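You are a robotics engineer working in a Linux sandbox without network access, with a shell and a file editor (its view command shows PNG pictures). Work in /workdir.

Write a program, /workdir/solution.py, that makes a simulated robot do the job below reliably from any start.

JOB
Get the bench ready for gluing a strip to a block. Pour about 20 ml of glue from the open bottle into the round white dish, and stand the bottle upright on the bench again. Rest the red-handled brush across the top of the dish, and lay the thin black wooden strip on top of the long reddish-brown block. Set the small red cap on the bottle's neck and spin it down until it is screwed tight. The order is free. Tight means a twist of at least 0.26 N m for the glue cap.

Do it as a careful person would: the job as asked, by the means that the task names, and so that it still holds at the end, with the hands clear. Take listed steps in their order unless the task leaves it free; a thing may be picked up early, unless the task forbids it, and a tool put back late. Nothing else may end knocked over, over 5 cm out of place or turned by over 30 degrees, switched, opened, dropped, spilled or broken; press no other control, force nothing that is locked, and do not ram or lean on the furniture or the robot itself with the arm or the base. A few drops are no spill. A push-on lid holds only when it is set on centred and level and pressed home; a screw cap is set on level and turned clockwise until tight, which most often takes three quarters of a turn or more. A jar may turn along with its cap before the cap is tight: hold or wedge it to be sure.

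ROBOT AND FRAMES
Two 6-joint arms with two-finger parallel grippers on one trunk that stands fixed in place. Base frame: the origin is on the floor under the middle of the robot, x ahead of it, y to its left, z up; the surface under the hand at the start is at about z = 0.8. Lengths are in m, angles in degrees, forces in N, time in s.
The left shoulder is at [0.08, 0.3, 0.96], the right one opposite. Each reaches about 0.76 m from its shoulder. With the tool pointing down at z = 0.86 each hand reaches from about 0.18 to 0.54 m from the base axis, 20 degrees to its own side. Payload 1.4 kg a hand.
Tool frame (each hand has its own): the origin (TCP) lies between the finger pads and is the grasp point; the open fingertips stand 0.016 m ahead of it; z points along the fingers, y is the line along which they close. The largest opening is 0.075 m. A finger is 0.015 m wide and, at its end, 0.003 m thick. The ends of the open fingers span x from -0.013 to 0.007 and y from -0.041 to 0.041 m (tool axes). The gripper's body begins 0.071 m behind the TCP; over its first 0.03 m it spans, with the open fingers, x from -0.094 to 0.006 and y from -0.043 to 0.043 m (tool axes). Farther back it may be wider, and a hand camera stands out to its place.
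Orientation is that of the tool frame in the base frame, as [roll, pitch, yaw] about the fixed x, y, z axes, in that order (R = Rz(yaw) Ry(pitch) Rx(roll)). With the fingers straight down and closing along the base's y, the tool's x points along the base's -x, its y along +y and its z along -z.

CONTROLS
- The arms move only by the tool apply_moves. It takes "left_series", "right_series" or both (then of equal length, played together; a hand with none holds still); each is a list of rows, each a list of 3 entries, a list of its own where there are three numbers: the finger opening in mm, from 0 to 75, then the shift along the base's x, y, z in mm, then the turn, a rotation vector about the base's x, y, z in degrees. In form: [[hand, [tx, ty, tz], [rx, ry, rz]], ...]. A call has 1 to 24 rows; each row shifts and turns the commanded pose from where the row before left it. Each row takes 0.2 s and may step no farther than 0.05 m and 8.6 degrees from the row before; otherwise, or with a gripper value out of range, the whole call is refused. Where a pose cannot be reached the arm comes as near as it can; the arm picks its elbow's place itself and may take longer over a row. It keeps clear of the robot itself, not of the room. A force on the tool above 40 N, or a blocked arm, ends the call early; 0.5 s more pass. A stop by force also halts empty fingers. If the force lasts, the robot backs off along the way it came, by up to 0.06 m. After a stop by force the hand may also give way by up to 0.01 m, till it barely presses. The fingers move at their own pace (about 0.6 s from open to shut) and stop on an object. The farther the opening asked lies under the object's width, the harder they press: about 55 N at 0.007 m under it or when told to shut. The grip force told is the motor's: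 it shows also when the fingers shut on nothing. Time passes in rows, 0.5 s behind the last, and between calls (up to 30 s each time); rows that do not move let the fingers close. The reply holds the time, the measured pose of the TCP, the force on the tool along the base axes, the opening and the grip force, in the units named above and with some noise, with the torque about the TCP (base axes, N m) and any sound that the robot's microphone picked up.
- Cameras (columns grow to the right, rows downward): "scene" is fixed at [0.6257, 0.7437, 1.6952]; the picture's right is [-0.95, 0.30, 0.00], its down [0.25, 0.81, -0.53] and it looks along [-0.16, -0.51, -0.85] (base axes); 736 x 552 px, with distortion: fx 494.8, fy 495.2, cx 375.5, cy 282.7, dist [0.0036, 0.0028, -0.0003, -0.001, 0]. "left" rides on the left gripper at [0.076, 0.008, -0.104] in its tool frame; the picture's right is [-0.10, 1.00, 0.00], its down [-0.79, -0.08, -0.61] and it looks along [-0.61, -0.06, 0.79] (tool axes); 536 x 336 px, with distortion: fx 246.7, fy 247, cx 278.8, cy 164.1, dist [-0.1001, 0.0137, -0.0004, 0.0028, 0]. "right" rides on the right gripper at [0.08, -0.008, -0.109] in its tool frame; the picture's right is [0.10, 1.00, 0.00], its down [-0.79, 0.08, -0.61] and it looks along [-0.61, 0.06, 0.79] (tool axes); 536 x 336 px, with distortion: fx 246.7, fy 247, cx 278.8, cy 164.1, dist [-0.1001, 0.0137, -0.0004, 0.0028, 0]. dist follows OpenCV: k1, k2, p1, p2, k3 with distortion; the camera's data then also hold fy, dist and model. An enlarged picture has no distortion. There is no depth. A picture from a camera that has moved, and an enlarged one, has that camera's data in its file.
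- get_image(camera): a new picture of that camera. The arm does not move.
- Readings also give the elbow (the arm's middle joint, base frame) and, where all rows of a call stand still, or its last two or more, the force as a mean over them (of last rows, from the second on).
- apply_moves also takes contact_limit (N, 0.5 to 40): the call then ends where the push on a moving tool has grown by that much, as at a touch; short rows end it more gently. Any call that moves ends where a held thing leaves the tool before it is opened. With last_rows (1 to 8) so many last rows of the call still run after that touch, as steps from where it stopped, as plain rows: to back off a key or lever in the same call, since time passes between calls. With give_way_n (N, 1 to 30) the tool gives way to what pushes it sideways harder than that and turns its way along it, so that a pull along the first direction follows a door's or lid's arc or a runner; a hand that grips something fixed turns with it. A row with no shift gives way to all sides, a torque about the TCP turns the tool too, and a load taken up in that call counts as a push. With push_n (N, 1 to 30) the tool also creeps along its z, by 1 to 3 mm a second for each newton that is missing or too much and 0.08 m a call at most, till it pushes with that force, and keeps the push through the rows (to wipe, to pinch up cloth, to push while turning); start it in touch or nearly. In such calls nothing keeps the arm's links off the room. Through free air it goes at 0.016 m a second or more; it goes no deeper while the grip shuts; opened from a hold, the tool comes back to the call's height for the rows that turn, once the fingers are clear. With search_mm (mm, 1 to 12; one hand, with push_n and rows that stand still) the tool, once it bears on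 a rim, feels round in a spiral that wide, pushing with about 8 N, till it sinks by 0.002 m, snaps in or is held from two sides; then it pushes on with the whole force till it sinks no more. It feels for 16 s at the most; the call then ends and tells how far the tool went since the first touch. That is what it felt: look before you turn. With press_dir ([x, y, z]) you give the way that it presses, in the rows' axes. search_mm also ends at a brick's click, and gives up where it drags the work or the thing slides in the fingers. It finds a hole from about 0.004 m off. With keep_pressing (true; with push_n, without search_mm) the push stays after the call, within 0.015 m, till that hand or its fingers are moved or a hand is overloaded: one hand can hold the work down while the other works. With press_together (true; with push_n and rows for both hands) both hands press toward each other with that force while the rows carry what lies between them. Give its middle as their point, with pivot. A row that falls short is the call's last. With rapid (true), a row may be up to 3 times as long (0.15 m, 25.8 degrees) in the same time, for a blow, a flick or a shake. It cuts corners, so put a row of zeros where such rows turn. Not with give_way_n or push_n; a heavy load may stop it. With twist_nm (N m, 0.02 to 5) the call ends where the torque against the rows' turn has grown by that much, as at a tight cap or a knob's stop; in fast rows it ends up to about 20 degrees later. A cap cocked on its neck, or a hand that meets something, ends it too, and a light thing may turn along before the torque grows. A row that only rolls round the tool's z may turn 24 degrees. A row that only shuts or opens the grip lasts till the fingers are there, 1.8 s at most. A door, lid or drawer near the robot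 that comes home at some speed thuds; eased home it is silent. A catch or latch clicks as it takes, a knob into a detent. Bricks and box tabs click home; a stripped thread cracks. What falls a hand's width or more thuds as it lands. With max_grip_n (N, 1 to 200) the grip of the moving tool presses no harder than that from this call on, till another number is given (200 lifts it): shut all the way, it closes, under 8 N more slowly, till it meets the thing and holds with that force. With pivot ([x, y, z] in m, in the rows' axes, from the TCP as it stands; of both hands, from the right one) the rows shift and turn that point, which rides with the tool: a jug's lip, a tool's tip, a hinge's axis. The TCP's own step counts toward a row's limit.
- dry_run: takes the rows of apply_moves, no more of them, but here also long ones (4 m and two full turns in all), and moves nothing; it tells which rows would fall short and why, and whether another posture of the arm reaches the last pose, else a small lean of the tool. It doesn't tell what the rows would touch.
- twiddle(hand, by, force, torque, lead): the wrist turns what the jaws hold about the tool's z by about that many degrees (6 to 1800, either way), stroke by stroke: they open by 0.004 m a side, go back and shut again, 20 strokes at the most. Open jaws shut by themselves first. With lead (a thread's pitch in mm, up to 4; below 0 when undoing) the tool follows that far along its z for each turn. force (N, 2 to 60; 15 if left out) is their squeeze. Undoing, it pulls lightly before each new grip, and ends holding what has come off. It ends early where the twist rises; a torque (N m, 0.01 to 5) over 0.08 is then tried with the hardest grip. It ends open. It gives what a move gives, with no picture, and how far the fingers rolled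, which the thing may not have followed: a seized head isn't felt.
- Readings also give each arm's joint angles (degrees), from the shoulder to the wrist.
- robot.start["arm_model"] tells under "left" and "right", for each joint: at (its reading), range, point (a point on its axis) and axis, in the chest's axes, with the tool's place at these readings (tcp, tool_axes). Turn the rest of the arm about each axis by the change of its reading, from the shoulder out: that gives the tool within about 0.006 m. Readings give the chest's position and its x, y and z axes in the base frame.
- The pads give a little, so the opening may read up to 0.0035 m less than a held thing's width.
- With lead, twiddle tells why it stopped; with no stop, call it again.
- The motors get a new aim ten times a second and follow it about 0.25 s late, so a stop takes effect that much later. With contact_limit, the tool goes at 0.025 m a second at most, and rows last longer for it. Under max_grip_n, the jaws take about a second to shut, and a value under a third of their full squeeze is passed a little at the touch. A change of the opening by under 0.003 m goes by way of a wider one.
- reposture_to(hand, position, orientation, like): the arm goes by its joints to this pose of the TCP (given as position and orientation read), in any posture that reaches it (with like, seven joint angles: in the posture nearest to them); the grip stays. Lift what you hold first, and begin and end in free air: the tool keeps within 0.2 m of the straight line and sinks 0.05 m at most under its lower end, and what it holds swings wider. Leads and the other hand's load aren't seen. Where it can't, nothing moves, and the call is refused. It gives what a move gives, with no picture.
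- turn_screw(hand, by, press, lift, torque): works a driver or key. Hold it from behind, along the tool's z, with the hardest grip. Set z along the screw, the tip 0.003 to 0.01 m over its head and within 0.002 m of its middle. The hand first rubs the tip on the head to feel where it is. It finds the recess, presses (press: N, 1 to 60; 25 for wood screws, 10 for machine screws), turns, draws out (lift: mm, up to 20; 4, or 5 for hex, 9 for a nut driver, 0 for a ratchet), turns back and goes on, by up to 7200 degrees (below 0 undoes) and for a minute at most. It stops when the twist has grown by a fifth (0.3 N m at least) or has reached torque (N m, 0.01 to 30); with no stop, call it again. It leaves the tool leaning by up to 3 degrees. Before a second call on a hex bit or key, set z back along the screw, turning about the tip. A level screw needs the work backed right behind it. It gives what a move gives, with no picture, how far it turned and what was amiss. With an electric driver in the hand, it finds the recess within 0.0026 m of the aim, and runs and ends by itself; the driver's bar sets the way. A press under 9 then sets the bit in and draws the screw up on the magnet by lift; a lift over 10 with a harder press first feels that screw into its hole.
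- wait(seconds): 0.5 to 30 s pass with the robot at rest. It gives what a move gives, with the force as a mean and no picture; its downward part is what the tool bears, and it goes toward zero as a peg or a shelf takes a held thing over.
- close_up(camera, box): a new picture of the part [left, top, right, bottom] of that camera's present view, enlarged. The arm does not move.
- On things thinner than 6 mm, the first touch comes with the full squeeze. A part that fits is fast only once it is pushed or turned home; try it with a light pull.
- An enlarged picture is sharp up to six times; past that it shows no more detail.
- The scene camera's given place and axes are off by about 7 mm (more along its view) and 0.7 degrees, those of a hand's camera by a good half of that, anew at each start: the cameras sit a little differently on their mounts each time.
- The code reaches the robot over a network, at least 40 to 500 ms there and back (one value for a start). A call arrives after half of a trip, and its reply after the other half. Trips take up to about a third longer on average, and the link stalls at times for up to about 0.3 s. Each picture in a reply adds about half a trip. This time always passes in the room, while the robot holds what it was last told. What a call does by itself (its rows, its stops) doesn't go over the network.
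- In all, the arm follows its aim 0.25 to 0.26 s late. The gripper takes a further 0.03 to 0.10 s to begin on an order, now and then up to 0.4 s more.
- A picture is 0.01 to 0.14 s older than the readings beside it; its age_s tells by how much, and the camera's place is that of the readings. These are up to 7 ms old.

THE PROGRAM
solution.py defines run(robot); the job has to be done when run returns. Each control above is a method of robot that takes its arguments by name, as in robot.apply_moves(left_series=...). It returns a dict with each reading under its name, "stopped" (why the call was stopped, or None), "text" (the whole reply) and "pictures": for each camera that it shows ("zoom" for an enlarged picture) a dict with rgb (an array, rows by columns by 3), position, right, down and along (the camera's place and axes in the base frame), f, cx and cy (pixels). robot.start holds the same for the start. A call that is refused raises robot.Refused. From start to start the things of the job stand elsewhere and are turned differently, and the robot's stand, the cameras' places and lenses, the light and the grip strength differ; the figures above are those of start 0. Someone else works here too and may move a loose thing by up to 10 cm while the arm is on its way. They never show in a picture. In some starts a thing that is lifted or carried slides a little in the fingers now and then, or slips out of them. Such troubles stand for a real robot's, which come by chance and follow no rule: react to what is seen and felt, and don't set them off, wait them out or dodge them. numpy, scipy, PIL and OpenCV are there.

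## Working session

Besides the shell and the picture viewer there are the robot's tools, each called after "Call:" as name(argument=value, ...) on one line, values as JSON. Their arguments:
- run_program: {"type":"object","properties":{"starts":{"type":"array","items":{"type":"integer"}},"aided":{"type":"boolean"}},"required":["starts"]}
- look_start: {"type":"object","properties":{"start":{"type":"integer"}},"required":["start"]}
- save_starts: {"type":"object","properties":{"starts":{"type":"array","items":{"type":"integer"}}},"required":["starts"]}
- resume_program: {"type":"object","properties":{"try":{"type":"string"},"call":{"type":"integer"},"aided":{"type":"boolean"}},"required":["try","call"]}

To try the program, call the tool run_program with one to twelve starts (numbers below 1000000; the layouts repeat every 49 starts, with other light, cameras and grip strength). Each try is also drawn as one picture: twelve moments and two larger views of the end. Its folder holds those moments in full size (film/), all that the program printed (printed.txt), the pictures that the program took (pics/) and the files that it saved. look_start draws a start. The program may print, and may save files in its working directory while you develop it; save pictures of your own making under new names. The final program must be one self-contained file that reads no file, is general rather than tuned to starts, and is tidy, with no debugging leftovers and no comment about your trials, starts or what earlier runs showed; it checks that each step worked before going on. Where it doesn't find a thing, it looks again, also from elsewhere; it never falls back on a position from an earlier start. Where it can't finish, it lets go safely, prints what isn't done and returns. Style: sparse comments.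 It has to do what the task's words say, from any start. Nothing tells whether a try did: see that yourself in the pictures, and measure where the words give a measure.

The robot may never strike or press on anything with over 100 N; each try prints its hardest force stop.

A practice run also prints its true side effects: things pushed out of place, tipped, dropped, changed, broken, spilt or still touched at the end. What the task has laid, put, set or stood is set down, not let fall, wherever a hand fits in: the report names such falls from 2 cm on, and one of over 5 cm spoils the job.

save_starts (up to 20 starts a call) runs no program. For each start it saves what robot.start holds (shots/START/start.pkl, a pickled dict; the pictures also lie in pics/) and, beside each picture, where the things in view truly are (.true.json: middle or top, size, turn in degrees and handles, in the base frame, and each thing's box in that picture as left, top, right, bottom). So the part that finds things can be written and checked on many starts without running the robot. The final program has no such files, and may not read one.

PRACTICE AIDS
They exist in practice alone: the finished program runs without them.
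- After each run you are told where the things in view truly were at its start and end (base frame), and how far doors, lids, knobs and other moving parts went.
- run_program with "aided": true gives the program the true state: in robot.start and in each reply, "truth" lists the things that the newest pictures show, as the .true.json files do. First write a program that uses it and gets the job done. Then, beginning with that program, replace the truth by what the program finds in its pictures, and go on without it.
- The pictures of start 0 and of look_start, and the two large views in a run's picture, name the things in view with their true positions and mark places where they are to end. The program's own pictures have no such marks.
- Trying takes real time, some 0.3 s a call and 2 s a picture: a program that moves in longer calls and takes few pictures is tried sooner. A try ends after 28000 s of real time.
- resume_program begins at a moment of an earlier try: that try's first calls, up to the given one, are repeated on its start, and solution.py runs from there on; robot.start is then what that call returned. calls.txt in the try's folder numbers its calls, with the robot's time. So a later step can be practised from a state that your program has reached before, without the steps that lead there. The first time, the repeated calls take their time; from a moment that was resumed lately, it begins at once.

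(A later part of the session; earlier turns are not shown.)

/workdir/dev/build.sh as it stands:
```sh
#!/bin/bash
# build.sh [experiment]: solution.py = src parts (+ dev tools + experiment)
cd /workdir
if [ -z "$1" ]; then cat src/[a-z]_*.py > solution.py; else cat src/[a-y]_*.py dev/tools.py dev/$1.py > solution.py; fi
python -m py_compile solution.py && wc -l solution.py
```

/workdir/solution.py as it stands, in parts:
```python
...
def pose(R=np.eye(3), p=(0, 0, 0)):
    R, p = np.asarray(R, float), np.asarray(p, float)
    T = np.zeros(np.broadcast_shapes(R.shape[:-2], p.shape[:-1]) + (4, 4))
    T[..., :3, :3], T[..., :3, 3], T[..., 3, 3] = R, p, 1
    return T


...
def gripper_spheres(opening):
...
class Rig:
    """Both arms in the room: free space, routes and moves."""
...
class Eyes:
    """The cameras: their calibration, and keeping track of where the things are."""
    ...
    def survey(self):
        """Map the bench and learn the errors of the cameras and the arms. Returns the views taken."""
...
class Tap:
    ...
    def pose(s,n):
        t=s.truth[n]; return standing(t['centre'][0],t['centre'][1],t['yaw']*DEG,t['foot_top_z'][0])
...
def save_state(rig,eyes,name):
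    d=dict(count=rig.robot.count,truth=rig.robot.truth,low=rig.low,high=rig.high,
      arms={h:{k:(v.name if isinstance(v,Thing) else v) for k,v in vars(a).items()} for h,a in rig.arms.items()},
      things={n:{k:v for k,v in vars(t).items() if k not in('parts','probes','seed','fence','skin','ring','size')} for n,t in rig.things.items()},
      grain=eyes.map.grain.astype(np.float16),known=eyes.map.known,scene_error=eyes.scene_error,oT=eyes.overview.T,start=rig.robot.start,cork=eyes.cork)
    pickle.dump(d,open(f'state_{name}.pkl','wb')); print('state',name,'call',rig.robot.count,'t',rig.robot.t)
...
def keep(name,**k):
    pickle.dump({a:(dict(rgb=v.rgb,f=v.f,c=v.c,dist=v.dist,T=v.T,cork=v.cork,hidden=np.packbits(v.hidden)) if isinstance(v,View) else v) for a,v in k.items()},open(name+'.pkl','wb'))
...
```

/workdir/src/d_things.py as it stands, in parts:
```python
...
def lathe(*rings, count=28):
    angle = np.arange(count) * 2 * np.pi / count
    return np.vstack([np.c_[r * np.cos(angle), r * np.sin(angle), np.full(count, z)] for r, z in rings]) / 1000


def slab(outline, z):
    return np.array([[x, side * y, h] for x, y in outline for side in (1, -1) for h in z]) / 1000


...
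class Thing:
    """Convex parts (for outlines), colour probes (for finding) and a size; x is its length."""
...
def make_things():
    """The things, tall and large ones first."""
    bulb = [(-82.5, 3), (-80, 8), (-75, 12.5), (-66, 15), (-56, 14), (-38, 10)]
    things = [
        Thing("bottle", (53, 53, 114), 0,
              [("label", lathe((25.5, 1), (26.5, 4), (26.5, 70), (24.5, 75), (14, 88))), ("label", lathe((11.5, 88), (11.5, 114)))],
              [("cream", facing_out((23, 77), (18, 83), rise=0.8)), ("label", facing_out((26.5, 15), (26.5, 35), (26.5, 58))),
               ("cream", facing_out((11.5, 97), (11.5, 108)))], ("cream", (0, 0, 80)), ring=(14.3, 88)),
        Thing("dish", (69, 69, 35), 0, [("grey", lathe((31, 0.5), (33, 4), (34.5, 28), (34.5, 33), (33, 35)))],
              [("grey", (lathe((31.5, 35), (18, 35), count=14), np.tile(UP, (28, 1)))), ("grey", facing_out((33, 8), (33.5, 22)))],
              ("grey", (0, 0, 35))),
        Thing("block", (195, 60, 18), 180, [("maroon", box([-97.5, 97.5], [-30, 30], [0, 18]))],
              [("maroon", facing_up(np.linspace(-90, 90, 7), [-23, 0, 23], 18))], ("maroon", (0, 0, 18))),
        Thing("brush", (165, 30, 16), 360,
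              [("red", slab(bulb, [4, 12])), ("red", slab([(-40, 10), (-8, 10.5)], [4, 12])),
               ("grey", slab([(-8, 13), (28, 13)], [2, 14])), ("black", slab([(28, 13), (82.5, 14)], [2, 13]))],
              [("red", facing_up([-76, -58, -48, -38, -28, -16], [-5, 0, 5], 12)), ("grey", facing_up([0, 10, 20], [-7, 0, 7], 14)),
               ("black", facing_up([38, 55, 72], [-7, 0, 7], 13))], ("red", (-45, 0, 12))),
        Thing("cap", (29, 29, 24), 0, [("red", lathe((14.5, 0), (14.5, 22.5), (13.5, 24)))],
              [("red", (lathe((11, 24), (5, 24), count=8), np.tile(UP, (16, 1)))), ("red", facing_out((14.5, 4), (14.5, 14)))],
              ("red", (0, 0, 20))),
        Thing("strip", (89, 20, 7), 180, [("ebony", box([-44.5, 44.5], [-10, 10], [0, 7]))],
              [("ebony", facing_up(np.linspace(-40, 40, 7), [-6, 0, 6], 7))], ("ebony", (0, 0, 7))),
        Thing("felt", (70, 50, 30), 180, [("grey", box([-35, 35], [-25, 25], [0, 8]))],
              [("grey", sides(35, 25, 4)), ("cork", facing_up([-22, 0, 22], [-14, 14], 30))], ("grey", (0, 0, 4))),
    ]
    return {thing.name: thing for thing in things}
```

```bash
cd /workdir; cat src/e_rig.py
```

```text
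# ---------------------------------------------------------------- moving

PARK = np.array([15, -45, 118, 55, 0, 0]) * DEG
SURVEY = np.array([[6, 11, 105, 30, 20, -92], [2, 23, 77, 74, -2, -61], [-17, 19, 84, 60, -26, -17],
                   [-10, 25, 74, 61, 14, 29], [-18, 25, 75, 73, -14, 60]]) * DEG


def mirrored(hand, q):
    return q * np.array([SIDE[hand], 1, 1, 1, SIDE[hand], SIDE[hand]])


def joint_path(a, b):
    return np.linspace(a, b, int(abs(b - a).max() / (1.5 * DEG)) + 2)


def pace(hand, path, speed):
    """Postures one row apart, in runs short enough for one call that each ease in and out."""
    T = fk(hand, path)
    distance, angle = gap(T[:-1], T[1:])
    cost = np.max([distance / 0.034, angle / (6 * DEG), abs(np.diff(path, axis=0)).max(1) / (7 * DEG)], 0)
    at = np.r_[0, np.cumsum(cost / speed + 1e-9)]
    calls = int(at[-1] / 20) + 1
    count = int(np.ceil(at[-1] / calls + 0.7))
    share = np.cumsum([min(k + 1, count - k, 2) for k in range(count)], dtype=float)
    return [np.array([np.interp((k + share / share[-1]) * at[-1] / calls, at, joint) for joint in path.T]).T
            for k in range(calls)]


class Arm:
    """One arm: its readings, what has been learnt about their errors, and what it holds."""

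    def __init__(self, hand, start):
        self.hand = hand
        self.offset, self.base, self.drift = np.zeros(6), np.zeros(3), np.eye(4)
        self.sag, self.empty_sag = np.zeros(6), np.zeros(6)
        self.aim = read_pose(start, hand)
        self.mount = inv(self.aim) @ camera_pose(start["pictures"][hand])
        self.opening, self.held, self.hold = 0.075, None, None
        self.update(start)

    def update(self, reply):
        self.reading = read_joints(reply, self.hand)
        self.width = reply[self.hand + "_gripper_width"]
        self.moment = np.array(reply[self.hand + "_moment"])
        self.follow()

    def follow(self):
        if self.held:
            self.held.T = self.T @ self.hold

    @property
    def q(self):
        return self.reading + self.offset

    @property
    def T(self):
        return self.tool(self.q)

    def tool(self, q):
        return shifted(fk(self.hand, q), self.base) @ self.drift

    def posture(self, T):
        return ik(self.hand, shifted(T @ inv(self.drift), -self.base))

    def line(self, A, B):
        distance, angle = gap(A, B)
        return self.posture(blend(A, B, np.linspace(0, 1, int(max(distance / 0.008, angle / (2 * DEG))) + 2)))

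    def friction(self, q):
        reach = np.linalg.norm((links(self.hand, q)[3] - arm_base(self.hand))[:2])
        return np.array([0.15, np.interp(reach, [0.36, 0.52], [0.45, 0.8]), 0.33, 0.2, 0.26, 0.16]) * DEG

    def row(self, T):
        shift, twist = T[:3, 3] - self.aim[:3, 3], rotvec(T[:3, :3] @ self.aim[:3, :3].T)
        share = 1 / max(1, np.linalg.norm(shift) / 0.049, np.linalg.norm(twist) / (8.5 * DEG))
        self.aim = pose(spin(twist * share) @ self.aim[:3, :3], self.aim[:3, 3] + shift * share)
        return [self.opening * 1000, (shift * share * 1000).tolist(), (twist * share / DEG).tolist()]

    def rows(self, postures):
        """Rows through the postures; each joint is led a little to overcome its friction."""
        last, way, rows = self.q, np.zeros(6), []
        for q in postures:
            way, last = np.clip(way + (q - last) / (0.12 * DEG), -1, 1), q
            rows.append(self.row(fk(self.hand, q - self.offset + self.sag + self.friction(q) * way)))
        return rows

    def learn(self, wanted):
        short = wanted - self.q
        self.sag = np.clip(self.sag + short - 0.5 * np.clip(short, -0.4 * DEG, 0.4 * DEG), -5 * DEG, 5 * DEG)

    def lose_aim(self):
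        self.aim = fk(self.hand, self.reading + self.sag)

    def still(self, count):
        return [[self.opening * 1000, [0, 0, 0], [0, 0, 0]] for _ in range(count)]

    def spheres(self, q=None, opening=None):
        q = self.q if q is None else q
        hand = gripper_spheres(max(self.width, self.opening) if opening is None else opening, self.mount[:3, 3])
        centres, radii = link_spheres(self.hand, q)
        return np.concatenate([carry(self.tool(q), hand[:, :3]), centres + self.base], -2), np.r_[hand[:, 3], radii]


class Rig:
    """Both arms in the room: free space, routes and moves."""

    def __init__(self, robot):
        self.robot = robot
        self.arms = {hand: Arm(hand, robot.start) for hand in SIDE}
        self.things = make_things()
        self.low = self.high = None
        self.random = np.random.default_rng(0)

    def other(self, arm):
        return self.arms["left" if arm.hand == "right" else "right"]

    def call(self, name, **arguments):
        reply = getattr(self.robot, name)(**arguments)
        for arm in self.arms.values():
            arm.update(reply)
        return reply

    def play(self, paths, speed=1.0, rest=0, touching=False):
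        """Follow one path of postures for each arm."""
        runs = {arm: pace(arm.hand, path, speed) for arm, path in paths.items()}
        for k in range(max(map(len, runs.values()))):
            rows = {arm: arm.rows(run[k]) for arm, run in runs.items() if k < len(run)}
            count = min(max(map(len, rows.values())) + rest * all(k + 1 >= len(run) for run in runs.values()), 24)
            stopped = self.call("apply_moves", **{
                arm.hand + "_series": series + arm.still(count - len(series)) for arm, series in rows.items()})["stopped"]
            for arm in rows:
                if stopped:
                    arm.lose_aim()
                elif not touching:
                    arm.learn(runs[arm][k][-1])
            if stopped:
                raise Trouble(f"a move was stopped: {stopped}")

    def slide(self, arm, T, speed=0.6, rest=0, touching=False):
        path = arm.line(arm.T, T)
        if slack(path).min() < min(slack(arm.q), 0) - 2 * DEG:
            raise Trouble("a straight move leaves the arm's reach")
        self.play({arm: path}, speed, rest, touching)

    def settle(self, arm, T, within=0.0015, tries=5):
        for _ in range(tries):
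            distance, angle = gap(arm.T, T)
            if distance < within and angle < within * 10:
                break
            self.slide(arm, T, 0.5, rest=1)

    def fingers(self, arm, opening, **options):
        arm.opening = opening
        return self.call("apply_moves", **{arm.hand + "_series": arm.still(2)}, **options)

    def clearance(self, arm, q, opening=None, load=None, ignore=(), partner=True):
        """Room above the bench and room to everything else, for each posture.

        Fingertips and load are meant to come near the bench and count as 5 mm higher.
        """
        centres, radii = arm.spheres(q, opening)
        allowance = 0.005 * (np.arange(len(radii)) < 22)
        thing, hold = load or (arm.held, arm.hold)
        if thing:
            skin = thing.skin[::len(thing.skin) // 60 + 1]
            centres = np.concatenate([centres, carry(arm.tool(q) @ hold, skin)], 1)
            radii, allowance = np.r_[radii, np.zeros(len(skin))], np.r_[allowance, np.full(len(skin), 0.005)]
        x, y, z = np.moveaxis(centres, -1, 0)
        walls = np.minimum(self.high[0] - x, np.maximum(y - self.low[1] + 0.04, z - 1.08) - 0.01)
        body = np.minimum(np.maximum(np.maximum(x - 0.16, abs(y) - 0.42), z - 0.9), np.hypot(x + 0.06, y) - 0.06)
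        room = np.minimum(walls, np.where(radii > 0.044, 1, body)) - radii
        sizes = np.broadcast_to(radii, room.shape)
        low = np.nonzero(z - radii < BENCH + 0.17)
        points = centres[low]
        for other in self.things.values():
            if other.T is not None and other is not thing and other not in ignore:
                near = (abs(points - other.place) < other.size.max() + 0.06).all(1)
                where = low[0][near], low[1][near]
                room[where] = np.minimum(room[where], other.distance(points[near]) - sizes[where])
        if partner:
            theirs, their_radii = self.other(arm).spheres(partner if np.ndim(partner) else None)
            near = np.nonzero(((centres > theirs.min(0) - 0.13) & (centres < theirs.max(0) + 0.13)).all(-1))
            if len(near[0]):
                apart = (cdist(centres[near], theirs) - their_radii).min(1)
                room[near] = np.minimum(room[near], apart - sizes[near] - 0.004)
        return (z - radii + allowance).min(1) - BENCH, np.minimum(room.min(1), 0.05)

    def passable(self, arm, path, margin, ignore=()):
        if slack(path).min() < min(1.5 * DEG, slack(path[0]), slack(path[-1])) - 0.5 * DEG:
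            return False
        T = arm.tool(path)
        if arm.held and arm.held.name == "bottle":
            tilt = lean(T @ arm.hold)
            if tilt.max() > max(tilt[0], tilt[-1], 25 * DEG) + 4 * DEG:
                return False
        distance, angle = gap(T[:-1], T[1:])
        run = np.r_[0, np.cumsum(distance + 0.05 * angle)]
        for room, need in zip(self.clearance(arm, path, ignore=ignore), (0.02, margin)):
            if (room < np.minimum(need, np.minimum(room[0] + 0.15 * run, room[-1] + 0.15 * (run[-1] - run))) - 0.002).any():
                return False
        return True

    def routes(self, arm, goal):
        """Paths to a posture, the short and low ones first."""
        start = arm.q
        A, B = arm.tool(start), arm.tool(goal)
        yield joint_path(start, goal)
        yield arm.line(A, B)
        for height, back in [(0.85, 0), (0.875, 0), (0.91, 0), (0.91, 0.05), (0.96, 0), (0.96, 0.06), (1.02, 0.04)]:
            ends = []
            for T in (A, B):
                inward = unit((arm_base(arm.hand) - T[:3, 3]) * [1, 1, 0])
                ends.append(arm.line(T, shifted(T, UP * max(height - T[2, 3], 0) + back * inward)))
            yield np.vstack([ends[0], joint_path(ends[0][-1], ends[1][-1]), ends[1][::-1]])
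            yield np.vstack([ends[0], arm.line(arm.tool(ends[0][-1]), arm.tool(ends[1][-1])), ends[1][::-1]])
        for k in range(200):
            vias = []
            for T in (A, B):
                R = rz(self.random.normal(0, 0.3)) @ T[:3, :3]
                vias.append(arm.posture(pose(R, T[:3, 3] + self.random.normal([-0.03, 0, 0.06], 0.03 + k / 4000))))
            if self.random.random() < 0.3:
                vias.insert(1, mirrored(arm.hand, SURVEY[2] + self.random.normal(0, 0.25, 6)))
            if slack(np.array(vias)).min() > 2 * DEG:
                stops = [start] + vias + [goal]
                yield np.vstack([joint_path(a, b) for a, b in zip(stops, stops[1:])])

    def travel(self, arm, goal, speed=1.0, rest=1, ignore=()):
        """Go to a pose or a posture by a free route."""
        goal = arm.posture(goal) if goal.shape == (4, 4) else goal
        for margin in (0.022, 0.008):
            for path in self.routes(arm, goal):
                if self.passable(arm, path, margin, ignore):
                    return self.play({arm: path}, speed if margin > 0.01 else min(speed, 0.5), rest)
        raise Trouble(f"no free route for the {arm.hand} arm")

    def park(self, arm):
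        goal = mirrored(arm.hand, PARK)
        if abs(arm.q - goal).max() > 8 * DEG:
            self.travel(arm, goal, rest=0)
            arm.drift = np.eye(4)
```

```bash
cd /workdir; cat src/f_eyes.py; cat dev/tools.py dev/x8.py
```

```text
# ---------------------------------------------------------------- seeing

FINGER_ENDS = np.array([TIP * [1, side, 1] + [0, side * 0.0375, 0] for side in (-1, 1)])


class Eyes:
    """The cameras: their calibration, and keeping track of where the things are."""

    def __init__(self, rig):
        self.rig, self.map = rig, BenchMap()
        picture = rig.robot.start["pictures"]["scene"]
        self.overview = View(picture, camera_pose(picture))
        self.scene_error, self.calibrated = np.eye(4), False
        self.axes = {}

    def mask(self, view, own=None):
        """Hide what the arms cover."""
        hidden = np.zeros(view.shape, np.uint8)
        pad = 0.004 if self.calibrated else 0.03
        for arm in self.rig.arms.values():
            parts = gripper_parts(arm.width)
            if arm is own:
                tool = view.T @ inv(arm.mount)
                hidden |= grow(fill(view.shape, [view.project(carry(tool, part)) for part in parts]), 1.5 * view.f[0] / 250)
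                continue
            parts = [part for part in (carry(arm.T, part) for part in parts) if view.depth(part).min() > 0.02]
            hidden |= grow(fill(view.shape, [view.project(part) for part in parts]),
                           min(pad * view.scale(arm.T[:3, 3]), 0.03 * view.f[0]))
            for centre, radius in zip(*arm.spheres()):
                uv = view.project(centre)
                if radius and view.depth(centre) > 0.05 and abs(uv).max() < 3000:
                    cv2.circle(hidden, tuple(int(x) for x in uv), int((radius + pad) * view.scale(centre)), 1, -1)
        view.hidden = hidden > 0
        return view

    def scene(self, box=None):
        """A picture from the fixed camera, or an enlarged part of it."""
        if box is None:
            picture = self.rig.robot.get_image(camera="scene")["pictures"]["scene"]
        else:
            picture = self.rig.robot.close_up(camera="scene", box=[int(x) for x in box])["pictures"]["zoom"]
        return self.mask(View(picture, self.scene_error @ camera_pose(picture), self.overview.cork))

    def look(self, arm):
        """A picture from the hand; the cork in it tells where the hand really is."""
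        picture = self.rig.robot.get_image(camera=arm.hand)["pictures"][arm.hand]
        view = self.mask(View(picture, arm.T @ arm.mount), arm)
        self.axes[arm.hand] = camera_pose(picture)[:3, :3]
        if self.calibrated:
            clear = self.screened(view)
            if self.map.locate(clear, 8) or self.map.locate(clear, 24):
                drift = arm.drift @ inv(arm.T) @ clear.T @ inv(arm.mount)
                distance, angle = gap(drift, np.eye(4))
                if distance < 0.012 and angle < 3 * DEG:
                    arm.drift, view.T, view.located = drift, clear.T, True
                    arm.follow()
                    self.map.add(clear, 0.3)
        return view

    def zoom(self, arm, view, points):
        """An enlarged picture around some points: from the hand that took the view, or from the fixed camera."""
        if arm is None:
            return self.scene(self.overview.frame(points))
        picture = self.rig.robot.close_up(camera=arm.hand, box=view.frame(points))["pictures"]["zoom"]
        T = arm.T @ arm.mount @ pose(self.axes[arm.hand].T @ camera_pose(picture)[:3, :3])
        return self.mask(View(picture, T, view.cork), arm)

    def tiles(self):
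        """Enlarged pictures from the fixed camera that together cover the arms' workplace."""
        x, y = mesh(np.linspace(0.25, 0.78, 24), np.linspace(-0.52, 0.6, 48))
        uv = self.overview.project(np.c_[x, y, np.full(len(x), BENCH)])
        uv = uv[self.overview.inside(uv)]
        size = np.array(self.overview.shape[::-1])
        step = size / np.clip(1150 / self.overview.scale(np.array([0.5, 0, BENCH])), 2, 3.6)
        views = []
        while len(uv) > 15:
            corners = np.clip(uv[::3, None] - step * [[0, 0], [0, 1], [1, 0], [1, 1]], 0, size - step).reshape(-1, 2)
            covered = (abs(uv - (corners + step / 2)[:, None]) <= step / 2 + 0.1).all(-1)
            best = np.argmax(covered @ (1 + np.linalg.norm(uv - uv.mean(0), axis=1) ** 3))
            views.append(self.scene(np.r_[corners[best], corners[best] + step]))
            uv = uv[~covered[best]]
        return views

    def calibrate(self, shots):
        """Fit the fixed camera's error, the arms' errors and the hand cameras' mounts to the cork seen."""
        arms, scene, start = list(self.rig.arms.values()), self.overview.T, self.rig.robot.start
        mounts, tips = [arm.mount for arm in arms], []
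        for arm in arms:
            lens = View(start["pictures"][arm.hand], arm.mount)
            found = find_fingertips([view for owner, _, view, _ in shots if owner is arm], lens.project(FINGER_ENDS))
            tips.append(None if found is None else lens.rays(found)[:, :2])
        per_arm = np.r_[np.array([0.5, 0.35, 0.5, 2, 2, 2.5]) * DEG, 0.003, 0.003, 0.007, [0.5 * DEG] * 3, [0.002] * 3]
        spread = np.r_[0.007, 0.007, 0.014, [0.6 * DEG] * 3, per_arm, per_arm, [0.13 * DEG] * 6 * len(shots)]
        homes = [read_joints(start, arm.hand) for arm in arms]

        def errors_of(x, k):
            """Joint offsets, the shift that leaves the first reading nearly true, and the camera's mount."""
            own, hand = x[6 + 15 * k:][:15], arms[k].hand
            return own[:6], own[12:] + (fk(hand, homes[k]) - fk(hand, homes[k] + own[:6]))[:3, 3], mounts[k] @ nudge(own[6:12])

        def cameras(x):
            known = [errors_of(x, k) for k in range(2)]
            for (arm, reading, _, _), play in zip(shots, x[36:].reshape(-1, 6)):
                offset, base, mount = known[arms.index(arm)]
                yield shifted(fk(arm.hand, reading + offset + play), base) @ mount

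        def misfit(x):
            errors, fixed = [np.zeros(1)], scene @ nudge(x[:6])
            for T, (_, _, _, found) in zip(cameras(x), shots):
                if found:
                    rays, points = (a[::len(a) // 25 + 1] for a in found)
                    there = on_plane(fixed, (points - scene[:3, 3]) @ scene[:3, :3])
                    errors.append((on_plane(T, rays) - there)[:, :2].ravel() / 0.0003)
            for k, seen in enumerate(tips):
                if seen is not None:
                    local = carry(inv(errors_of(x, k)[2]), FINGER_ENDS)
                    errors.append((local[:, :2] / local[:, 2:] - seen).ravel() / 0.0015)
            return np.concatenate(errors)

        x = solve(misfit, spread)
        self.overview.T = scene @ nudge(x[:6])
        self.scene_error, self.calibrated = self.overview.T @ inv(scene), True
        for T, (_, _, view, _) in zip(cameras(x), shots):
            view.T = T
        for k, arm in enumerate(arms):
            arm.offset, arm.base, arm.mount = errors_of(x, k)

    def survey(self):
        """Map the bench, learn the errors of the cameras and the arms, and find the things."""
        rig, arms = self.rig, list(self.rig.arms.values())
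        lifts = {arm: arm.line(arm.T, shifted(arm.T, 0.1 * UP)) for arm in arms}
        rig.play({arm: np.vstack([lift, joint_path(lift[-1], mirrored(arm.hand, PARK))]) for arm, lift in lifts.items()})
        tiles = self.tiles()
        for view in tiles:
            self.map.add(view, 2.0)
        shots = []
        for q in SURVEY:
            rig.play({arm: joint_path(arm.q, mirrored(arm.hand, q)) for arm in arms}, rest=2)
            for arm in arms:
                view = self.look(arm)
                shots.append((arm, arm.reading, view, self.map.locate(view, 60)))
        self.calibrate(shots)
        self.map = BenchMap()
        for view in tiles:
            view.T = self.scene_error @ view.T
            self.map.add(view, 2.0)
        for pair in zip(shots[::2], shots[1::2]):
            for arm, reading, _, _ in pair:
                arm.reading = reading
            for arm, _, view, _ in pair:
                self.mask(view, arm)
        views = sorted((view for _, _, view, _ in shots), key=lambda view: not view.located)
        for view in views:
            if not view.located:
                self.map.locate(view, 8)
            self.map.add(view, 0.45)
        self.outline_bench(tiles + views)
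        for thing in rig.things.values():
            self.seek(thing, tiles + views)
        return tiles + views

    def outline_bench(self, views):
        """The corners of the stretch of cork that the views show."""
        x, y = np.arange(0.1, 1.05, 0.005), np.arange(-0.85, 0.95, 0.005)
        points = np.stack([*np.meshgrid(x, y, indexing="ij"), np.full((len(x), len(y)), BENCH)], -1)
        cork, seen = np.zeros(points.shape[:2]), np.zeros(points.shape[:2])
        for view in views:
            uv, away = view.project(points), unit(points - view.T[:3, 3])
            weight = view.shows(uv) * (away @ view.T[:3, 2] > 0.5) * away[..., 2] ** 2
            cork, seen = cork + weight * sample(view.colour("cork"), uv), seen + weight
        vote = np.where(seen > 0.05, np.where(cork > 0.5 * seen, 1.0, -1.0), 0)
        spans = [np.s_[40:120], np.s_[110:250]]
        for axis in (0, 1, 0, 1):
            total = np.r_[0, np.cumsum(np.moveaxis(vote, axis, 0)[:, spans[1 - axis]].sum(1) - 0.5)]
            gain = np.triu(total[None] - total[:, None])
            spans[axis] = slice(*np.unravel_index(np.argmax(gain), gain.shape))
        self.rig.low = np.array([x[spans[0].start], y[spans[1].start]])
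        self.rig.high = np.array([x[spans[0].stop - 1], y[spans[1].stop - 1]])

    def screened(self, view, thing=None):
        """The view without the things that could cover this one or be mistaken for it."""
        covers, larger = [np.zeros(view.shape, bool)], True
        for other in self.rig.things.values():
            larger &= other is not thing
            if other.T is not None and other is not thing and (thing is None or other is not thing.support):
                if larger or other.place[2] > BENCH + 0.01:
                    covers.append(other.silhouette(view))
        return view.without(grow(np.any(covers, 0), 2))

    def ground(self, view, support=None):
        """Where the view shows what may lie around a thing: cork, its support, or the drop at the front."""
        height, width = view.shape
        v, u = mesh(np.arange(0, height, 4) + 1.5, np.arange(0, width, 4) + 1.5)
        beyond = on_plane(view.T, view.rays(np.c_[u, v]))[:, 0] < self.rig.low[0] + 0.012
        beyond = cv2.resize(0.85 * beyond.reshape(-(-height // 4), -1).astype(np.float32), (width, height))
        return np.max([view.colour("cork"), beyond] + ([view.colour(support.parts[0][0])] if support else []), 0)

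    def seek(self, thing, views, within=None):
        """Find a thing lying on the bench or on its support, in all the views that show that place."""
        low, high = self.rig.low + (-0.004 if thing.name == "strip" else 0.015), self.rig.high - [0.025, 0]
        if within and thing.T is not None:
            low, high = np.maximum(low, thing.place[:2] - within), np.minimum(high, thing.place[:2] + within)
        z = BENCH + (thing.support.size[2] if thing.support else 0)
        views = [self.screened(view, thing) for view in views]
        grounds = [self.ground(view, thing.support) for view in views]
        hits = [hit for view, ground in zip(views, grounds) if (hit := thing.find(view, low, high, z, ground))]
        tried, best = [], (0.38 if thing.name == "felt" else 0.45, None)
        for T, merit in sorted(hits, key=lambda hit: -hit[1]):
            if len(tried) < 4 and all(gap(T, other)[0] > 0.008 for other in tried):
                tried.append(T)
                showing = [k for k, view in enumerate(views) if thing.score(view, T[None])[1][0] > 0.45]
                if len(showing) > 1:
                    T, edged = thing.fit_flat([views[k] for k in showing], T, (0.004, 0.002, 0.001))
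                    fit = np.mean([thing.score(views[k], T[None], grounds[k])[0] for k in showing])
                    merit = edged * np.sqrt(fit) * len(showing) ** 0.15
                if merit > best[0] and (T[:2, 3] > low - 0.004).all() and (T[:2, 3] < high + 0.01).all():
                    best = merit, T
        if best[1] is not None:
            thing.T = best[1]
        return best[1] is not None

import pickle, time, os
np.set_printoptions(precision=2,suppress=True,linewidth=200)
NM={'glue bottle':'bottle','glue dish':'dish','glue brush':'brush','ebony strip':'strip','mahogany block':'block','glue cap':'cap','felt buffing block':'felt'}
class Tap:
    def __init__(s,robot,count=0):
        s.r=robot; s.start=robot.start; s.Refused=robot.Refused; s.count=count; s.truth={}; s.log=[]; s.t=0; s.wall={}; s.note(robot.start)
    def note(s,r):
        s.t=r.get('time_s',s.t)
        for t in r.get('truth',[]) or []:
            s.truth[NM.get(t['name'],t['name'])]=t
    def __getattr__(s,name):
        def f(**k):
            w=time.time(); t=s.t; r=getattr(s.r,name)(**k); s.count+=1; s.note(r); s.last=r; a=s.wall.setdefault(name,[0,0,0]); a[0]+=1; a[1]+=time.time()-w; a[2]+=s.t-t
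            s.log.append((name,k,{a:b for a,b in r.items() if a!='pictures'}))
            if r.get('stopped'): print('STOP',s.count,name,r['stopped'])
            return r
        return f
    def pose(s,n):
        t=s.truth[n]; return standing(t['centre'][0],t['centre'][1],t['yaw']*DEG,t['foot_top_z'][0])
def use_truth(rig,names=None):
    for n,th in rig.things.items():
        if n in rig.robot.truth and (names is None or n in names): th.T=rig.robot.pose(n)
    b=rig.robot.truth.get('cork-faced assembly bench')
    if b: rig.low=np.array(b['top'][:2])-[.29,.62]; rig.high=np.array(b['top'][:2])+[.29,.62]
def save_state(rig,eyes,name,job=None):
    d=dict(count=rig.robot.count,truth=rig.robot.truth,low=rig.low,high=rig.high,
      arms={h:{k:(v.name if isinstance(v,Thing) else v) for k,v in vars(a).items()} for h,a in rig.arms.items()},
      things={n:{k:(v.name if isinstance(v,Thing) else v) for k,v in vars(t).items() if k not in('parts','probes','seed','fence','skin','ring','size')} for n,t in rig.things.items()},
      grain=eyes.map.grain.astype(np.float16),known=eyes.map.known,scene_error=eyes.scene_error,oT=eyes.overview.T,start=rig.robot.start,axes=eyes.axes,job={k:v for k,v in vars(job).items() if isinstance(v,(int,float,bool,str,set,list,np.ndarray))} if job else {})
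    pickle.dump(d,open(f'state_{name}.pkl','wb')); print('state',name,'call',rig.robot.count,'t',rig.robot.t)
def load_state(robot,path):
    d=pickle.load(open(path,'rb')); tap=Tap(robot,d['count']); tap.truth={**d['truth'],**tap.truth}; tap.start=d['start']
    rig=Rig(tap); eyes=Eyes(rig); rig.low,rig.high=(d['low'],d['high']) if 'low' in d else (np.array([d['wall']-.58,d['edge']]),np.array([d['wall'],d['edge']+1.24]))
    for n,t in d['things'].items(): vars(rig.things[n]).update(t); rig.things[n].support=rig.things.get(t.get('support'))
    for h,a in d['arms'].items():
        vars(rig.arms[h]).update(a); rig.arms[h].held=rig.things[a['held']] if a['held'] else None
    eyes.map.grain=d['grain'].astype(np.float32); eyes.map.known=d['known']; eyes.scene_error=d['scene_error']; eyes.overview.T=d['oT']; eyes.calibrated=True; eyes.axes=d.get('axes',{}); rig.saved=d.get('job',{})
    return rig,eyes
def keep(name,**k):
    pickle.dump({a:(dict(rgb=v.rgb,f=v.f,c=v.c,dist=v.dist,T=v.T,cork=v.cork,hidden=np.packbits(v.hidden)) if isinstance(v,View) else v) for a,v in k.items()},open(name+'.pkl','wb'))
def pour_poses(lip,psi,sigma,theta):
    R=rz(psi)@ry(theta); return pose(R@rz(sigma),lip-(R@np.array([.011,0,.114])))
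def ring(T,r,z): return carry(T,lathe((r,z[0]),(r,z[1])))
def extra(r): return [l for l in r['text'].split('\n') if not l.startswith(('left_','right_','chest','time_s','left joints','right joints'))]
def run(robot):
    tap=Tap(robot); rig=Rig(tap); eyes=Eyes(rig); t0=time.process_time(); mounts={h:a.mount for h,a in rig.arms.items()}; oT=eyes.overview.T
    views=eyes.survey(); shots,tips,tiles=eyes.debug
    pickle.dump(dict(shots=[(a.hand,r,f) for a,r,v,f in shots],tips={a.hand:t for a,t in tips.items()},mounts=mounts,oT=oT),open('calib.pkl','wb'))
    for k,v in enumerate(views): keep(f'view{k:02d}',v=v)
    use_truth(rig); save_state(rig,eyes,'survey')
```

```bash
cd /workdir; cat dev/off.py dev/x7.py dev/det2.py dev/t2.py dev/sheet.py; ls runs; ls runs/013_start1 | head -40; python - <<'E'
import json,glob
for f in sorted(glob.glob('shots/0/*'))[:20]: print(f)
f=glob.glob('shots/0/**/*scene*.true.json',recursive=True)
print(open(f[0]).read()[:5000])
E
```

```text
from lib import *
exec(open('/workdir/dev/tools.py').read())
class Fake:
    Refused=Exception
    def __init__(s,start): s.start=start
def truth_of(S):
    out={}
    for f in glob.glob(f'/workdir/shots/{S}/pics/000_*.true.json'):
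        for t in json.load(open(f))['things']: out[NM.get(t['name'],t['name'])]=t
    return out
def world(S):
    st=pickle.load(open(f'/workdir/shots/{S}/start.pkl','rb')); tap=Tap(Fake(st)); tap.truth=truth_of(S); rig=Rig(tap); use_truth(rig)
    for a in rig.arms.values(): a.reading=mirrored(a.hand,PARK)
    return rig
def loadview(run,name,key):
    d=pickle.load(open(f'/workdir/runs/{run}/{name}.pkl','rb'))[key]
    v=View(dict(rgb=d['rgb'],f=d['f'][0],fy=d['f'][1],cx=d['c'][0]+.5,cy=d['c'][1]+.5,dist=d['dist']),d['T'],d['cork'])
    v.hidden=np.unpackbits(d['hidden'])[:v.shape[0]*v.shape[1]].reshape(v.shape)>0; return v
def load(run,name): return pickle.load(open(f'/workdir/runs/{run}/{name}.pkl','rb'))
def outline(im,view,th,T,c=(0,255,255),s=1):
    for _,part in th.parts:
        cv2.polylines(im,[np.round((cv2.convexHull(view.project(carry(T,part)).astype(np.float32))+.5)*s*8-4).astype(np.int32)],True,c,1,cv2.LINE_AA,3)
def circle(im,view,T,r,z,c=(0,255,255),s=1):
    uv=view.project(carry(T,lathe((r,z),count=60)))
    for u in (uv+.5)*s-.5: cv2.circle(im,tuple(np.round(u*8).astype(int).tolist()),6,c,-1,cv2.LINE_AA,3)
def big(view,s=2): return cv2.resize(view.rgb,None,fx=s,fy=s,interpolation=cv2.INTER_CUBIC)
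def show(ims,cols=2,name='/tmp/v.png'):
    h=max(i.shape[0] for i in ims); w=max(i.shape[1] for i in ims); ims=[np.pad(i,((0,h-i.shape[0]),(0,w-i.shape[1]),(0,0))) for i in ims]
    while len(ims)%cols: ims.append(ims[0]*0)
    cv2.imwrite(name,np.vstack([np.hstack(ims[i:i+cols]) for i in range(0,len(ims),cols)])[...,::-1])
CAL=[f'015_start{k}' for k in [1,7,12,*range(16,25)]]
RUNS=[f'007_start{k}' for k in (0,2,3)]+[f'014_start{k}' for k in range(4,16) if k not in(7,12)]+CAL
def survey_of(run):
    rig,eyes=load_state(Fake(pickle.load(open(f'/workdir/runs/{run}/state_survey.pkl','rb'))['start']),f'/workdir/runs/{run}/state_survey.pkl')
    return rig,eyes,[loadview(run,os.path.basename(f)[:-4],'v') for f in sorted(glob.glob(f'/workdir/runs/{run}/view*.pkl'))]
def align(A,B):
    a,b=A.mean(0),B.mean(0); H=(A-a).T@(B-b); t=np.arctan2(H[0,1]-H[1,0],H[0,0]+H[1,1]); R=rz(t); return pose(R,np.r_[b,0]-R@np.r_[a,0])
def run(robot):
    rig,eyes=load_state(robot,'/workdir/runs/007_start1/state_survey.pkl'); tap=rig.robot
    L,R=rig.arms['left'],rig.arms['right']; b,d=rig.things['bottle'],rig.things['dish']
    for a in (L,R): a.lose_aim()
    rig.park(L)
    def grasp(): return pose(rz(160*DEG),b.T[:3,3])@pose(pointing(0,-55*DEG),[-.002,0,.057])
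    G=grasp(); P=shifted(G,-.05*G[:3,2]); rig.travel(R,P); v=eyes.look(R); keep('pre',v=v)
    b.T=shifted(b.T,[.002,-.001,0]); G=grasp()
    rig.slide(R,shifted(G,-.02*G[:3,2]),.5); rig.slide(R,G,.4,rest=1); rig.settle(R,G); v=eyes.look(R); keep('at',v=v,z=eyes.zoom(R,v,ring(b.T,30,(60,114)))); rig.settle(R,G)
    r=rig.fingers(R,0,max_grip_n=40); print(R.width,r['right_gripper_force']); R.held,R.hold=b,inv(R.T)@b.T
    rig.slide(R,shifted(R.T,[0,0,.035]),.2,rest=2); v=eyes.look(R); keep('lift',v=v,hold=R.hold,mount=R.mount,z=eyes.zoom(R,v,ring(b.T,30,(60,114)))); print(R.width,v.located,R.drift[:3,3]*1000,rotvec(R.drift[:3,:3])/DEG,R.force,tap.truth['bottle'],b.T[:3,3]*1000)
    save_state(rig,eyes,'held')
    if R.width<.05: return
    lip=d.T[:3,3]+[.003,-.002,.082]; best=None; th=np.arange(58,101,7)*DEG
    for psi,sg in zip(*mesh(np.arange(0,360,10)*DEG,np.arange(0,360,10)*DEG)):
        T=pour_poses(lip,psi,sg,th)@inv(R.hold); q=R.posture(T); s=slack(q).min()
        if s<5*DEG: continue
        fl,room=rig.clearance(R,q)
        if fl.min()<.008 or room.min()<.005: continue
        m=(T[3]@R.mount)[2,3]+min(s/DEG,12)/300
        if best is None or m>best[0]: best=m,psi,sg,q,fl,room
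    m,psi,sg,q,fl,room=best; print(m,psi/DEG,sg/DEG,q[[0,-1]]/DEG,fl*1000,room*1000)
    at=lambda t:pour_poses(lip,psi,sg,t*DEG)@inv(R.hold)
    b.name='x'; rig.travel(R,shifted(at(62),[0,0,.015]),.5); b.name='bottle'; rig.slide(R,at(70),.4,rest=2)
    v=eyes.look(R); print(R.width,v.located,R.drift[:3,3]*1000,lean(b.T)/DEG,tap.truth['bottle'],b.T[:3,3]+.057*b.T[:3,2]); keep('r0',v=v,d=eyes.zoom(R,v,ring(d.T,38,(0,35))),b=b.T)
    keep('plan',lip=lip,psi=psi,sg=sg); save_state(rig,eyes,'ready'); print(tap.wall)
    if R.width<.05 or abs(tap.truth['bottle']['tilt']-70)>4: return
    for k,t in enumerate([77,80,82,83,84,85,86,86,87,87,88,88,89,89]):
        rig.slide(R,at(t),.3,rest=1); z=eyes.zoom(R,v,ring(d.T,38,(0,35))); keep(f'p{k}',z=z,t=tap.t,tilt=lean(b.T)/DEG,b=b.T)
        print(k,t,tap.t,round(lean(b.T)/DEG,1),tap.truth['bottle'].get('tilt'),R.force,extra(tap.log[-2][2]),round(tap.wall['apply_moves'][1]))
    rig.slide(R,at(70),.6,rest=1); keep('e0',z=eyes.zoom(R,v,ring(d.T,38,(0,35)))); rig.call('wait',seconds=2); v=eyes.look(R); keep('e1',v=v,z=eyes.zoom(R,v,ring(d.T,38,(0,35))))
    save_state(rig,eyes,'poured'); print(tap.wall)
    for k,(dx,dz) in enumerate([(.03,0),(.05,.02)]):
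        rig.slide(R,shifted(at(65),[-dx*np.cos(psi),-dx*np.sin(psi),dz+.01]),.4,rest=2); v=eyes.look(R); keep(f'f{k}',v=v,z=eyes.zoom(R,v,ring(d.T,38,(0,35))))
    print(tap.truth['dish'],tap.truth['bottle']); print(tap.wall)
from off import *
out={}
for run in (sys.argv[1:] or RUNS):
    rig,eyes,views=survey_of(run); tap=rig.robot; t0=time.process_time()
    lo,hi=rig.low,rig.high; eyes.outline_bench(views)
    for t in rig.things.values(): t.T=None
    H={}
    for n,t in rig.things.items(): eyes.hits=[]; eyes.seek(t,views); H[n]=eyes.hits
    ok=[n for n in H if rig.things[n].T is not None and n in tap.truth and gap(rig.things[n].T,tap.pose(n))[0]<.04]
    A=align(np.array([tap.pose(n)[:2,3] for n in ok]),np.array([rig.things[n].T[:2,3] for n in ok]))
    line=f'{run[9:]} {time.process_time()-t0:.0f}s'
    for n,t in rig.things.items():
        T=A@tap.pose(n); line+=f' | {n} '+('MISS' if t.T is None else f'{gap(t.T,T)[0]*1000:.1f}'+('' if t.round else f' {((heading(t.T)-heading(T)+t.symmetry/2)%t.symmetry-t.symmetry/2)/DEG:.0f}d'))
        line+=f" {max([m for m,P,c in H[n] if gap(P,T)[0]<.008]+[0]):.2f}/{max([m for m,P,c in H[n] if gap(P,T)[0]>=.008]+[0]):.2f}"
    print(line); out[run]={n:(t.T,[0,0]) for n,t in rig.things.items()}
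if not sys.argv[1:]: pickle.dump(out,open('found.pkl','wb'))
from off import *
def pour_poses(lip,psi,sigma,theta):
    R=rz(psi)@ry(theta); return pose(R@rz(sigma),lip-(R@np.array([.011,0,.114])))
TH=np.array([65,82,100])*DEG
for S in range(40):
    rig=world(S); b,d=rig.things['bottle'],rig.things['dish']; line=f'{S:2d} b {b.T[:2,3]} d {d.T[:2,3]}'
    for h,a in rig.arms.items():
        line+=' | '+h[0]
        for t in (-62,-50,-35,-15):
            hh=.062 if t>-60 else .066
            G=pose(pointing(0,t*DEG),[0,0,hh]); hold=inv(G)
            az=np.arange(0,360,5)*DEG; T=pose(rz(az),b.T[:3,3])@G; q=ik(h,T); q=q[(slack(q)>4*DEG)&(slack(ik(h,T@pose(p=[0,0,-.04])))>2*DEG)]
            g=0
            if len(q): fl,room=rig.clearance(a,q,ignore=[b],partner=False); g=((fl>.004)&(room>.008)).sum()
            psi,sg=mesh(np.arange(0,360,10)*DEG,np.arange(0,360,15)*DEG); lip=d.T[:3,3]+[0,0,.08]
            T=pour_poses(lip,psi[:,None],sg[:,None],TH)@G; q=ik(h,T); ok=slack(q).min(1)>4*DEG
            n=0;nv=0
            if ok.any():
                q,T=q[ok],T[ok]; fl,room=rig.clearance(a,q.reshape(-1,6),.053,load=(b,hold),partner=False); good=(fl.reshape(-1,3).min(1)>.008)&(room.reshape(-1,3).min(1)>.005)
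                n=good.sum()
                C=T[:,1]@a.mount; far=d.T[:3,3]+.027*unit((d.T[:3,3]-C[:,:3,3])*[1,1,0])+[0,0,.008]
                loc=carry(inv(C),far[:,None])[:,0]; xy=loc[:,:2]/loc[:,2:]; vis=(loc[:,2]>0)&(abs(xy[:,0])<1.0)&(abs(xy[:,1])<.55)
                seg=far[:,None]+np.linspace(0,1,20)[:,None]*(C[:,None,:3,3]-far[:,None]); lb=carry(inv(T[:,1]@hold),seg)
                occ=b.distance(lb.reshape(-1,3),np.eye(4)).reshape(-1,20).min(1)
                nv=(good&vis&(occ>.006)).sum()
            line+=f'  {g:2d}/{n:3d}/{nv:2d}'
    print(line)
import sys,pickle,cv2,numpy as np
# sheet.py run cols name:key ...
run,cols=sys.argv[1],int(sys.argv[2]); ims=[]
for a in sys.argv[3:]:
    n,k=a.split(':'); im=pickle.load(open(f'/workdir/runs/{run}/{n}.pkl','rb'))[k]['rgb']; im=cv2.resize(im,(536,336),interpolation=cv2.INTER_AREA)
    cv2.putText(im,a,(4,14),0,.5,(255,255,0),1); ims.append(im)
while len(ims)%cols: ims.append(ims[0]*0)
cv2.imwrite('/tmp/v.png',np.vstack([np.hstack(ims[i:i+cols]) for i in range(0,len(ims),cols)])[...,::-1])
002_start1
004_start0
005_start0
005_start1
006_start0
007_start0
007_start1
007_start2
007_start3
008_start0
009_start1
010_start1
011_start1
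011_start2
012_start1
013_start1
014_start10
014_start11
014_start12
014_start13
014_start14
014_start15
014_start4
014_start5
014_start6
014_start7
014_start8
014_start9
015_start1
015_start12
015_start16
015_start17
015_start18
015_start19
015_start20
015_start21
015_start22
015_start23
015_start24
015_start7
at.pkl
calls.txt
e0.pkl
e1.pkl
f0.pkl
f1.pkl
film
film.png
lift.pkl
p0.pkl
p1.pkl
p10.pkl
p11.pkl
p12.pkl
p13.pkl
p2.pkl
p3.pkl
p4.pkl
p5.pkl
p6.pkl
p7.pkl
p8.pkl
p9.pkl
pics
plan.pkl
pre.pkl
printed.txt
r0.pkl
solution.py
state_held.pkl
state_poured.pkl
state_ready.pkl
shots/0/pics
shots/0/start.pkl
{"time_s": 0.0, "things": [{"name": "glue bottle", "centre": [0.593, 0.138, 0.857], "size": [0.053, 0.053, 0.114], "yaw": 177.0, "tilt": 0, "foot_top_z": [0.8, 0.914], "box": [285, 233, 315, 279]}, {"name": "glue dish", "centre": [0.521, 0.037, 0.817], "size": [0.07, 0.068, 0.035], "yaw": 127.0, "tilt": 0, "foot_top_z": [0.8, 0.835], "box": [307, 205, 338, 238]}, {"name": "cork-faced assembly bench", "top": [0.64, 0.07, 0.8], "size": [0.58, 1.24], "yaw": -180.0}, {"name": "glue brush", "centre": [0.536, 0.54, 0.808], "size": [0.165, 0.03, 0.016], "yaw": -64.0, "tilt": 0, "foot_top_z": [0.8, 0.816], "handles": [[0.514, 0.584, 0.808]], "box": [350, 403, 425, 480]}, {"name": "ebony strip", "centre": [0.518, 0.207, 0.803], "size": [0.089, 0.02, 0.007], "yaw": -85.0, "tilt": 0, "foot_top_z": [0.8, 0.807], "box": [333, 268, 357, 305]}, {"name": "mahogany block", "centre": [0.544, -0.076, 0.809], "size": [0.195, 0.06, 0.018], "yaw": 1.0, "tilt": 0, "foot_top_z": [0.8, 0.818], "box": [258, 171, 345, 212]}, {"name": "glue cap", "centre": [0.52, 0.323, 0.812], "size": [0.029, 0.029, 0.024], "yaw": -180.0, "tilt": 0, "foot_top_z": [0.8, 0.824], "box": [352, 322, 367, 341]}, {"name":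 "felt buffing block", "centre": [0.69, 0.343, 0.815], "size": [0.07, 0.05, 0.03], "yaw": -180.0, "tilt": 0, "foot_top_z": [0.8, 0.83], "box": [257, 346, 299, 383]}]}
```

View /workdir/start0/pics/000_scene.png

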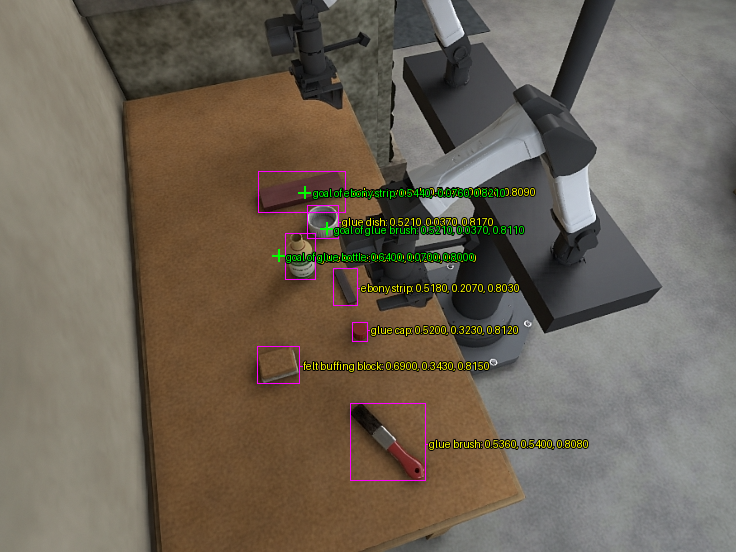

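```bash
cd /workdir; python - <<'E'
import re
p='src/d_things.py'; s=open(p).read()
s=s.replace('''Thing("bottle", (53, 53, 114), 0,
              [("label", lathe((25.5, 1), (26.5, 4), (26.5, 70), (24.5, 75), (14, 88))), ("label", lathe((11.5, 88), (11.5, 114)))],''','''Thing("bottle", (53, 53, 114), 0,
              [("label", lathe((26, 1), (26.8, 4), (26.8, 70), (24.7, 75), (14, 88))), ("label", lathe((11.6, 88), (11.6, 113.5)))],''')
s=s.replace("ring=(14.3, 88)","ring=(13.8, 88)")
s=s.replace("lathe((31, 0.5), (33, 4), (34.5, 28), (34.5, 33), (33, 35))","lathe((31.5, 0.5), (33.3, 4), (34.8, 28), (35, 34.7))")
s=s.replace('("red", slab([(-40, 10), (-8, 10.5)], [4, 12]))','("red", slab([(-40, 9.5), (-8, 9.7)], [4, 12]))')
s=s.replace('slab([(-8, 13), (28, 13)], [2, 14])','slab([(-8, 12), (28, 12)], [2, 14])').replace('slab([(28, 13), (82.5, 14)], [2, 13])','slab([(28, 12.5), (82.5, 13.4)], [2, 13])').replace("(-38, 10)]","(-38, 9.5)]")
open(p,'w').write(s)
E
cat > dev/x8.py <<'E'
def run(robot):
    tap=Tap(robot); rig=Rig(tap); eyes=Eyes(rig); t0=time.process_time()
    views=eyes.survey()
    for k,v in enumerate(views): keep(f'view{k:02d}',v=v)
    save_state(rig,eyes,'survey')
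    print(round(time.process_time()-t0),rig.low,rig.high,' | '.join(n+(' MISS' if t.T is None else ' ?' if n not in tap.truth else f' {(t.place-tap.pose(n)[:3,3])[:2]*1000}') for n,t in rig.things.items()))
E
dev/build.sh x8; python - <<'E'
exec(open('/workdir/solution.py').read())
s=gripper_spheres(0.075,np.array([.076,0,-.104])); print(len(s)); print((s[:26]*1000).round(1))
E
```

```text
1232 solution.py
178
[[ -7.   39.   16.    0. ]
 [ -2.3  39.   16.    0. ]
 [  2.3  39.   16.    0. ]
 [  7.   39.   16.    0. ]
 [ -7.  -39.   16.    0. ]
 [ -2.3 -39.   16.    0. ]
 [  2.3 -39.   16.    0. ]
 [  7.  -39.   16.    0. ]
 [-15.   37.5   8.    0. ]
 [-15.   42.    8.    0. ]
 [ -7.7  37.5   8.    0. ]
 [ -7.7  42.    8.    0. ]
 [ -0.3  37.5   8.    0. ]
 [ -0.3  42.    8.    0. ]
 [  7.   37.5   8.    0. ]
 [  7.   42.    8.    0. ]
 [-15.  -37.5   8.    0. ]
 [-15.  -42.    8.    0. ]
 [ -7.7 -37.5   8.    0. ]
 [ -7.7 -42.    8.    0. ]
 [ -0.3 -37.5   8.    0. ]
 [ -0.3 -42.    8.    0. ]
 [  7.  -37.5   8.    0. ]
 [  7.  -42.    8.    0. ]
 [-23.   37.5   0.    0. ]
 [-23.   43.5   0.    0. ]]
```

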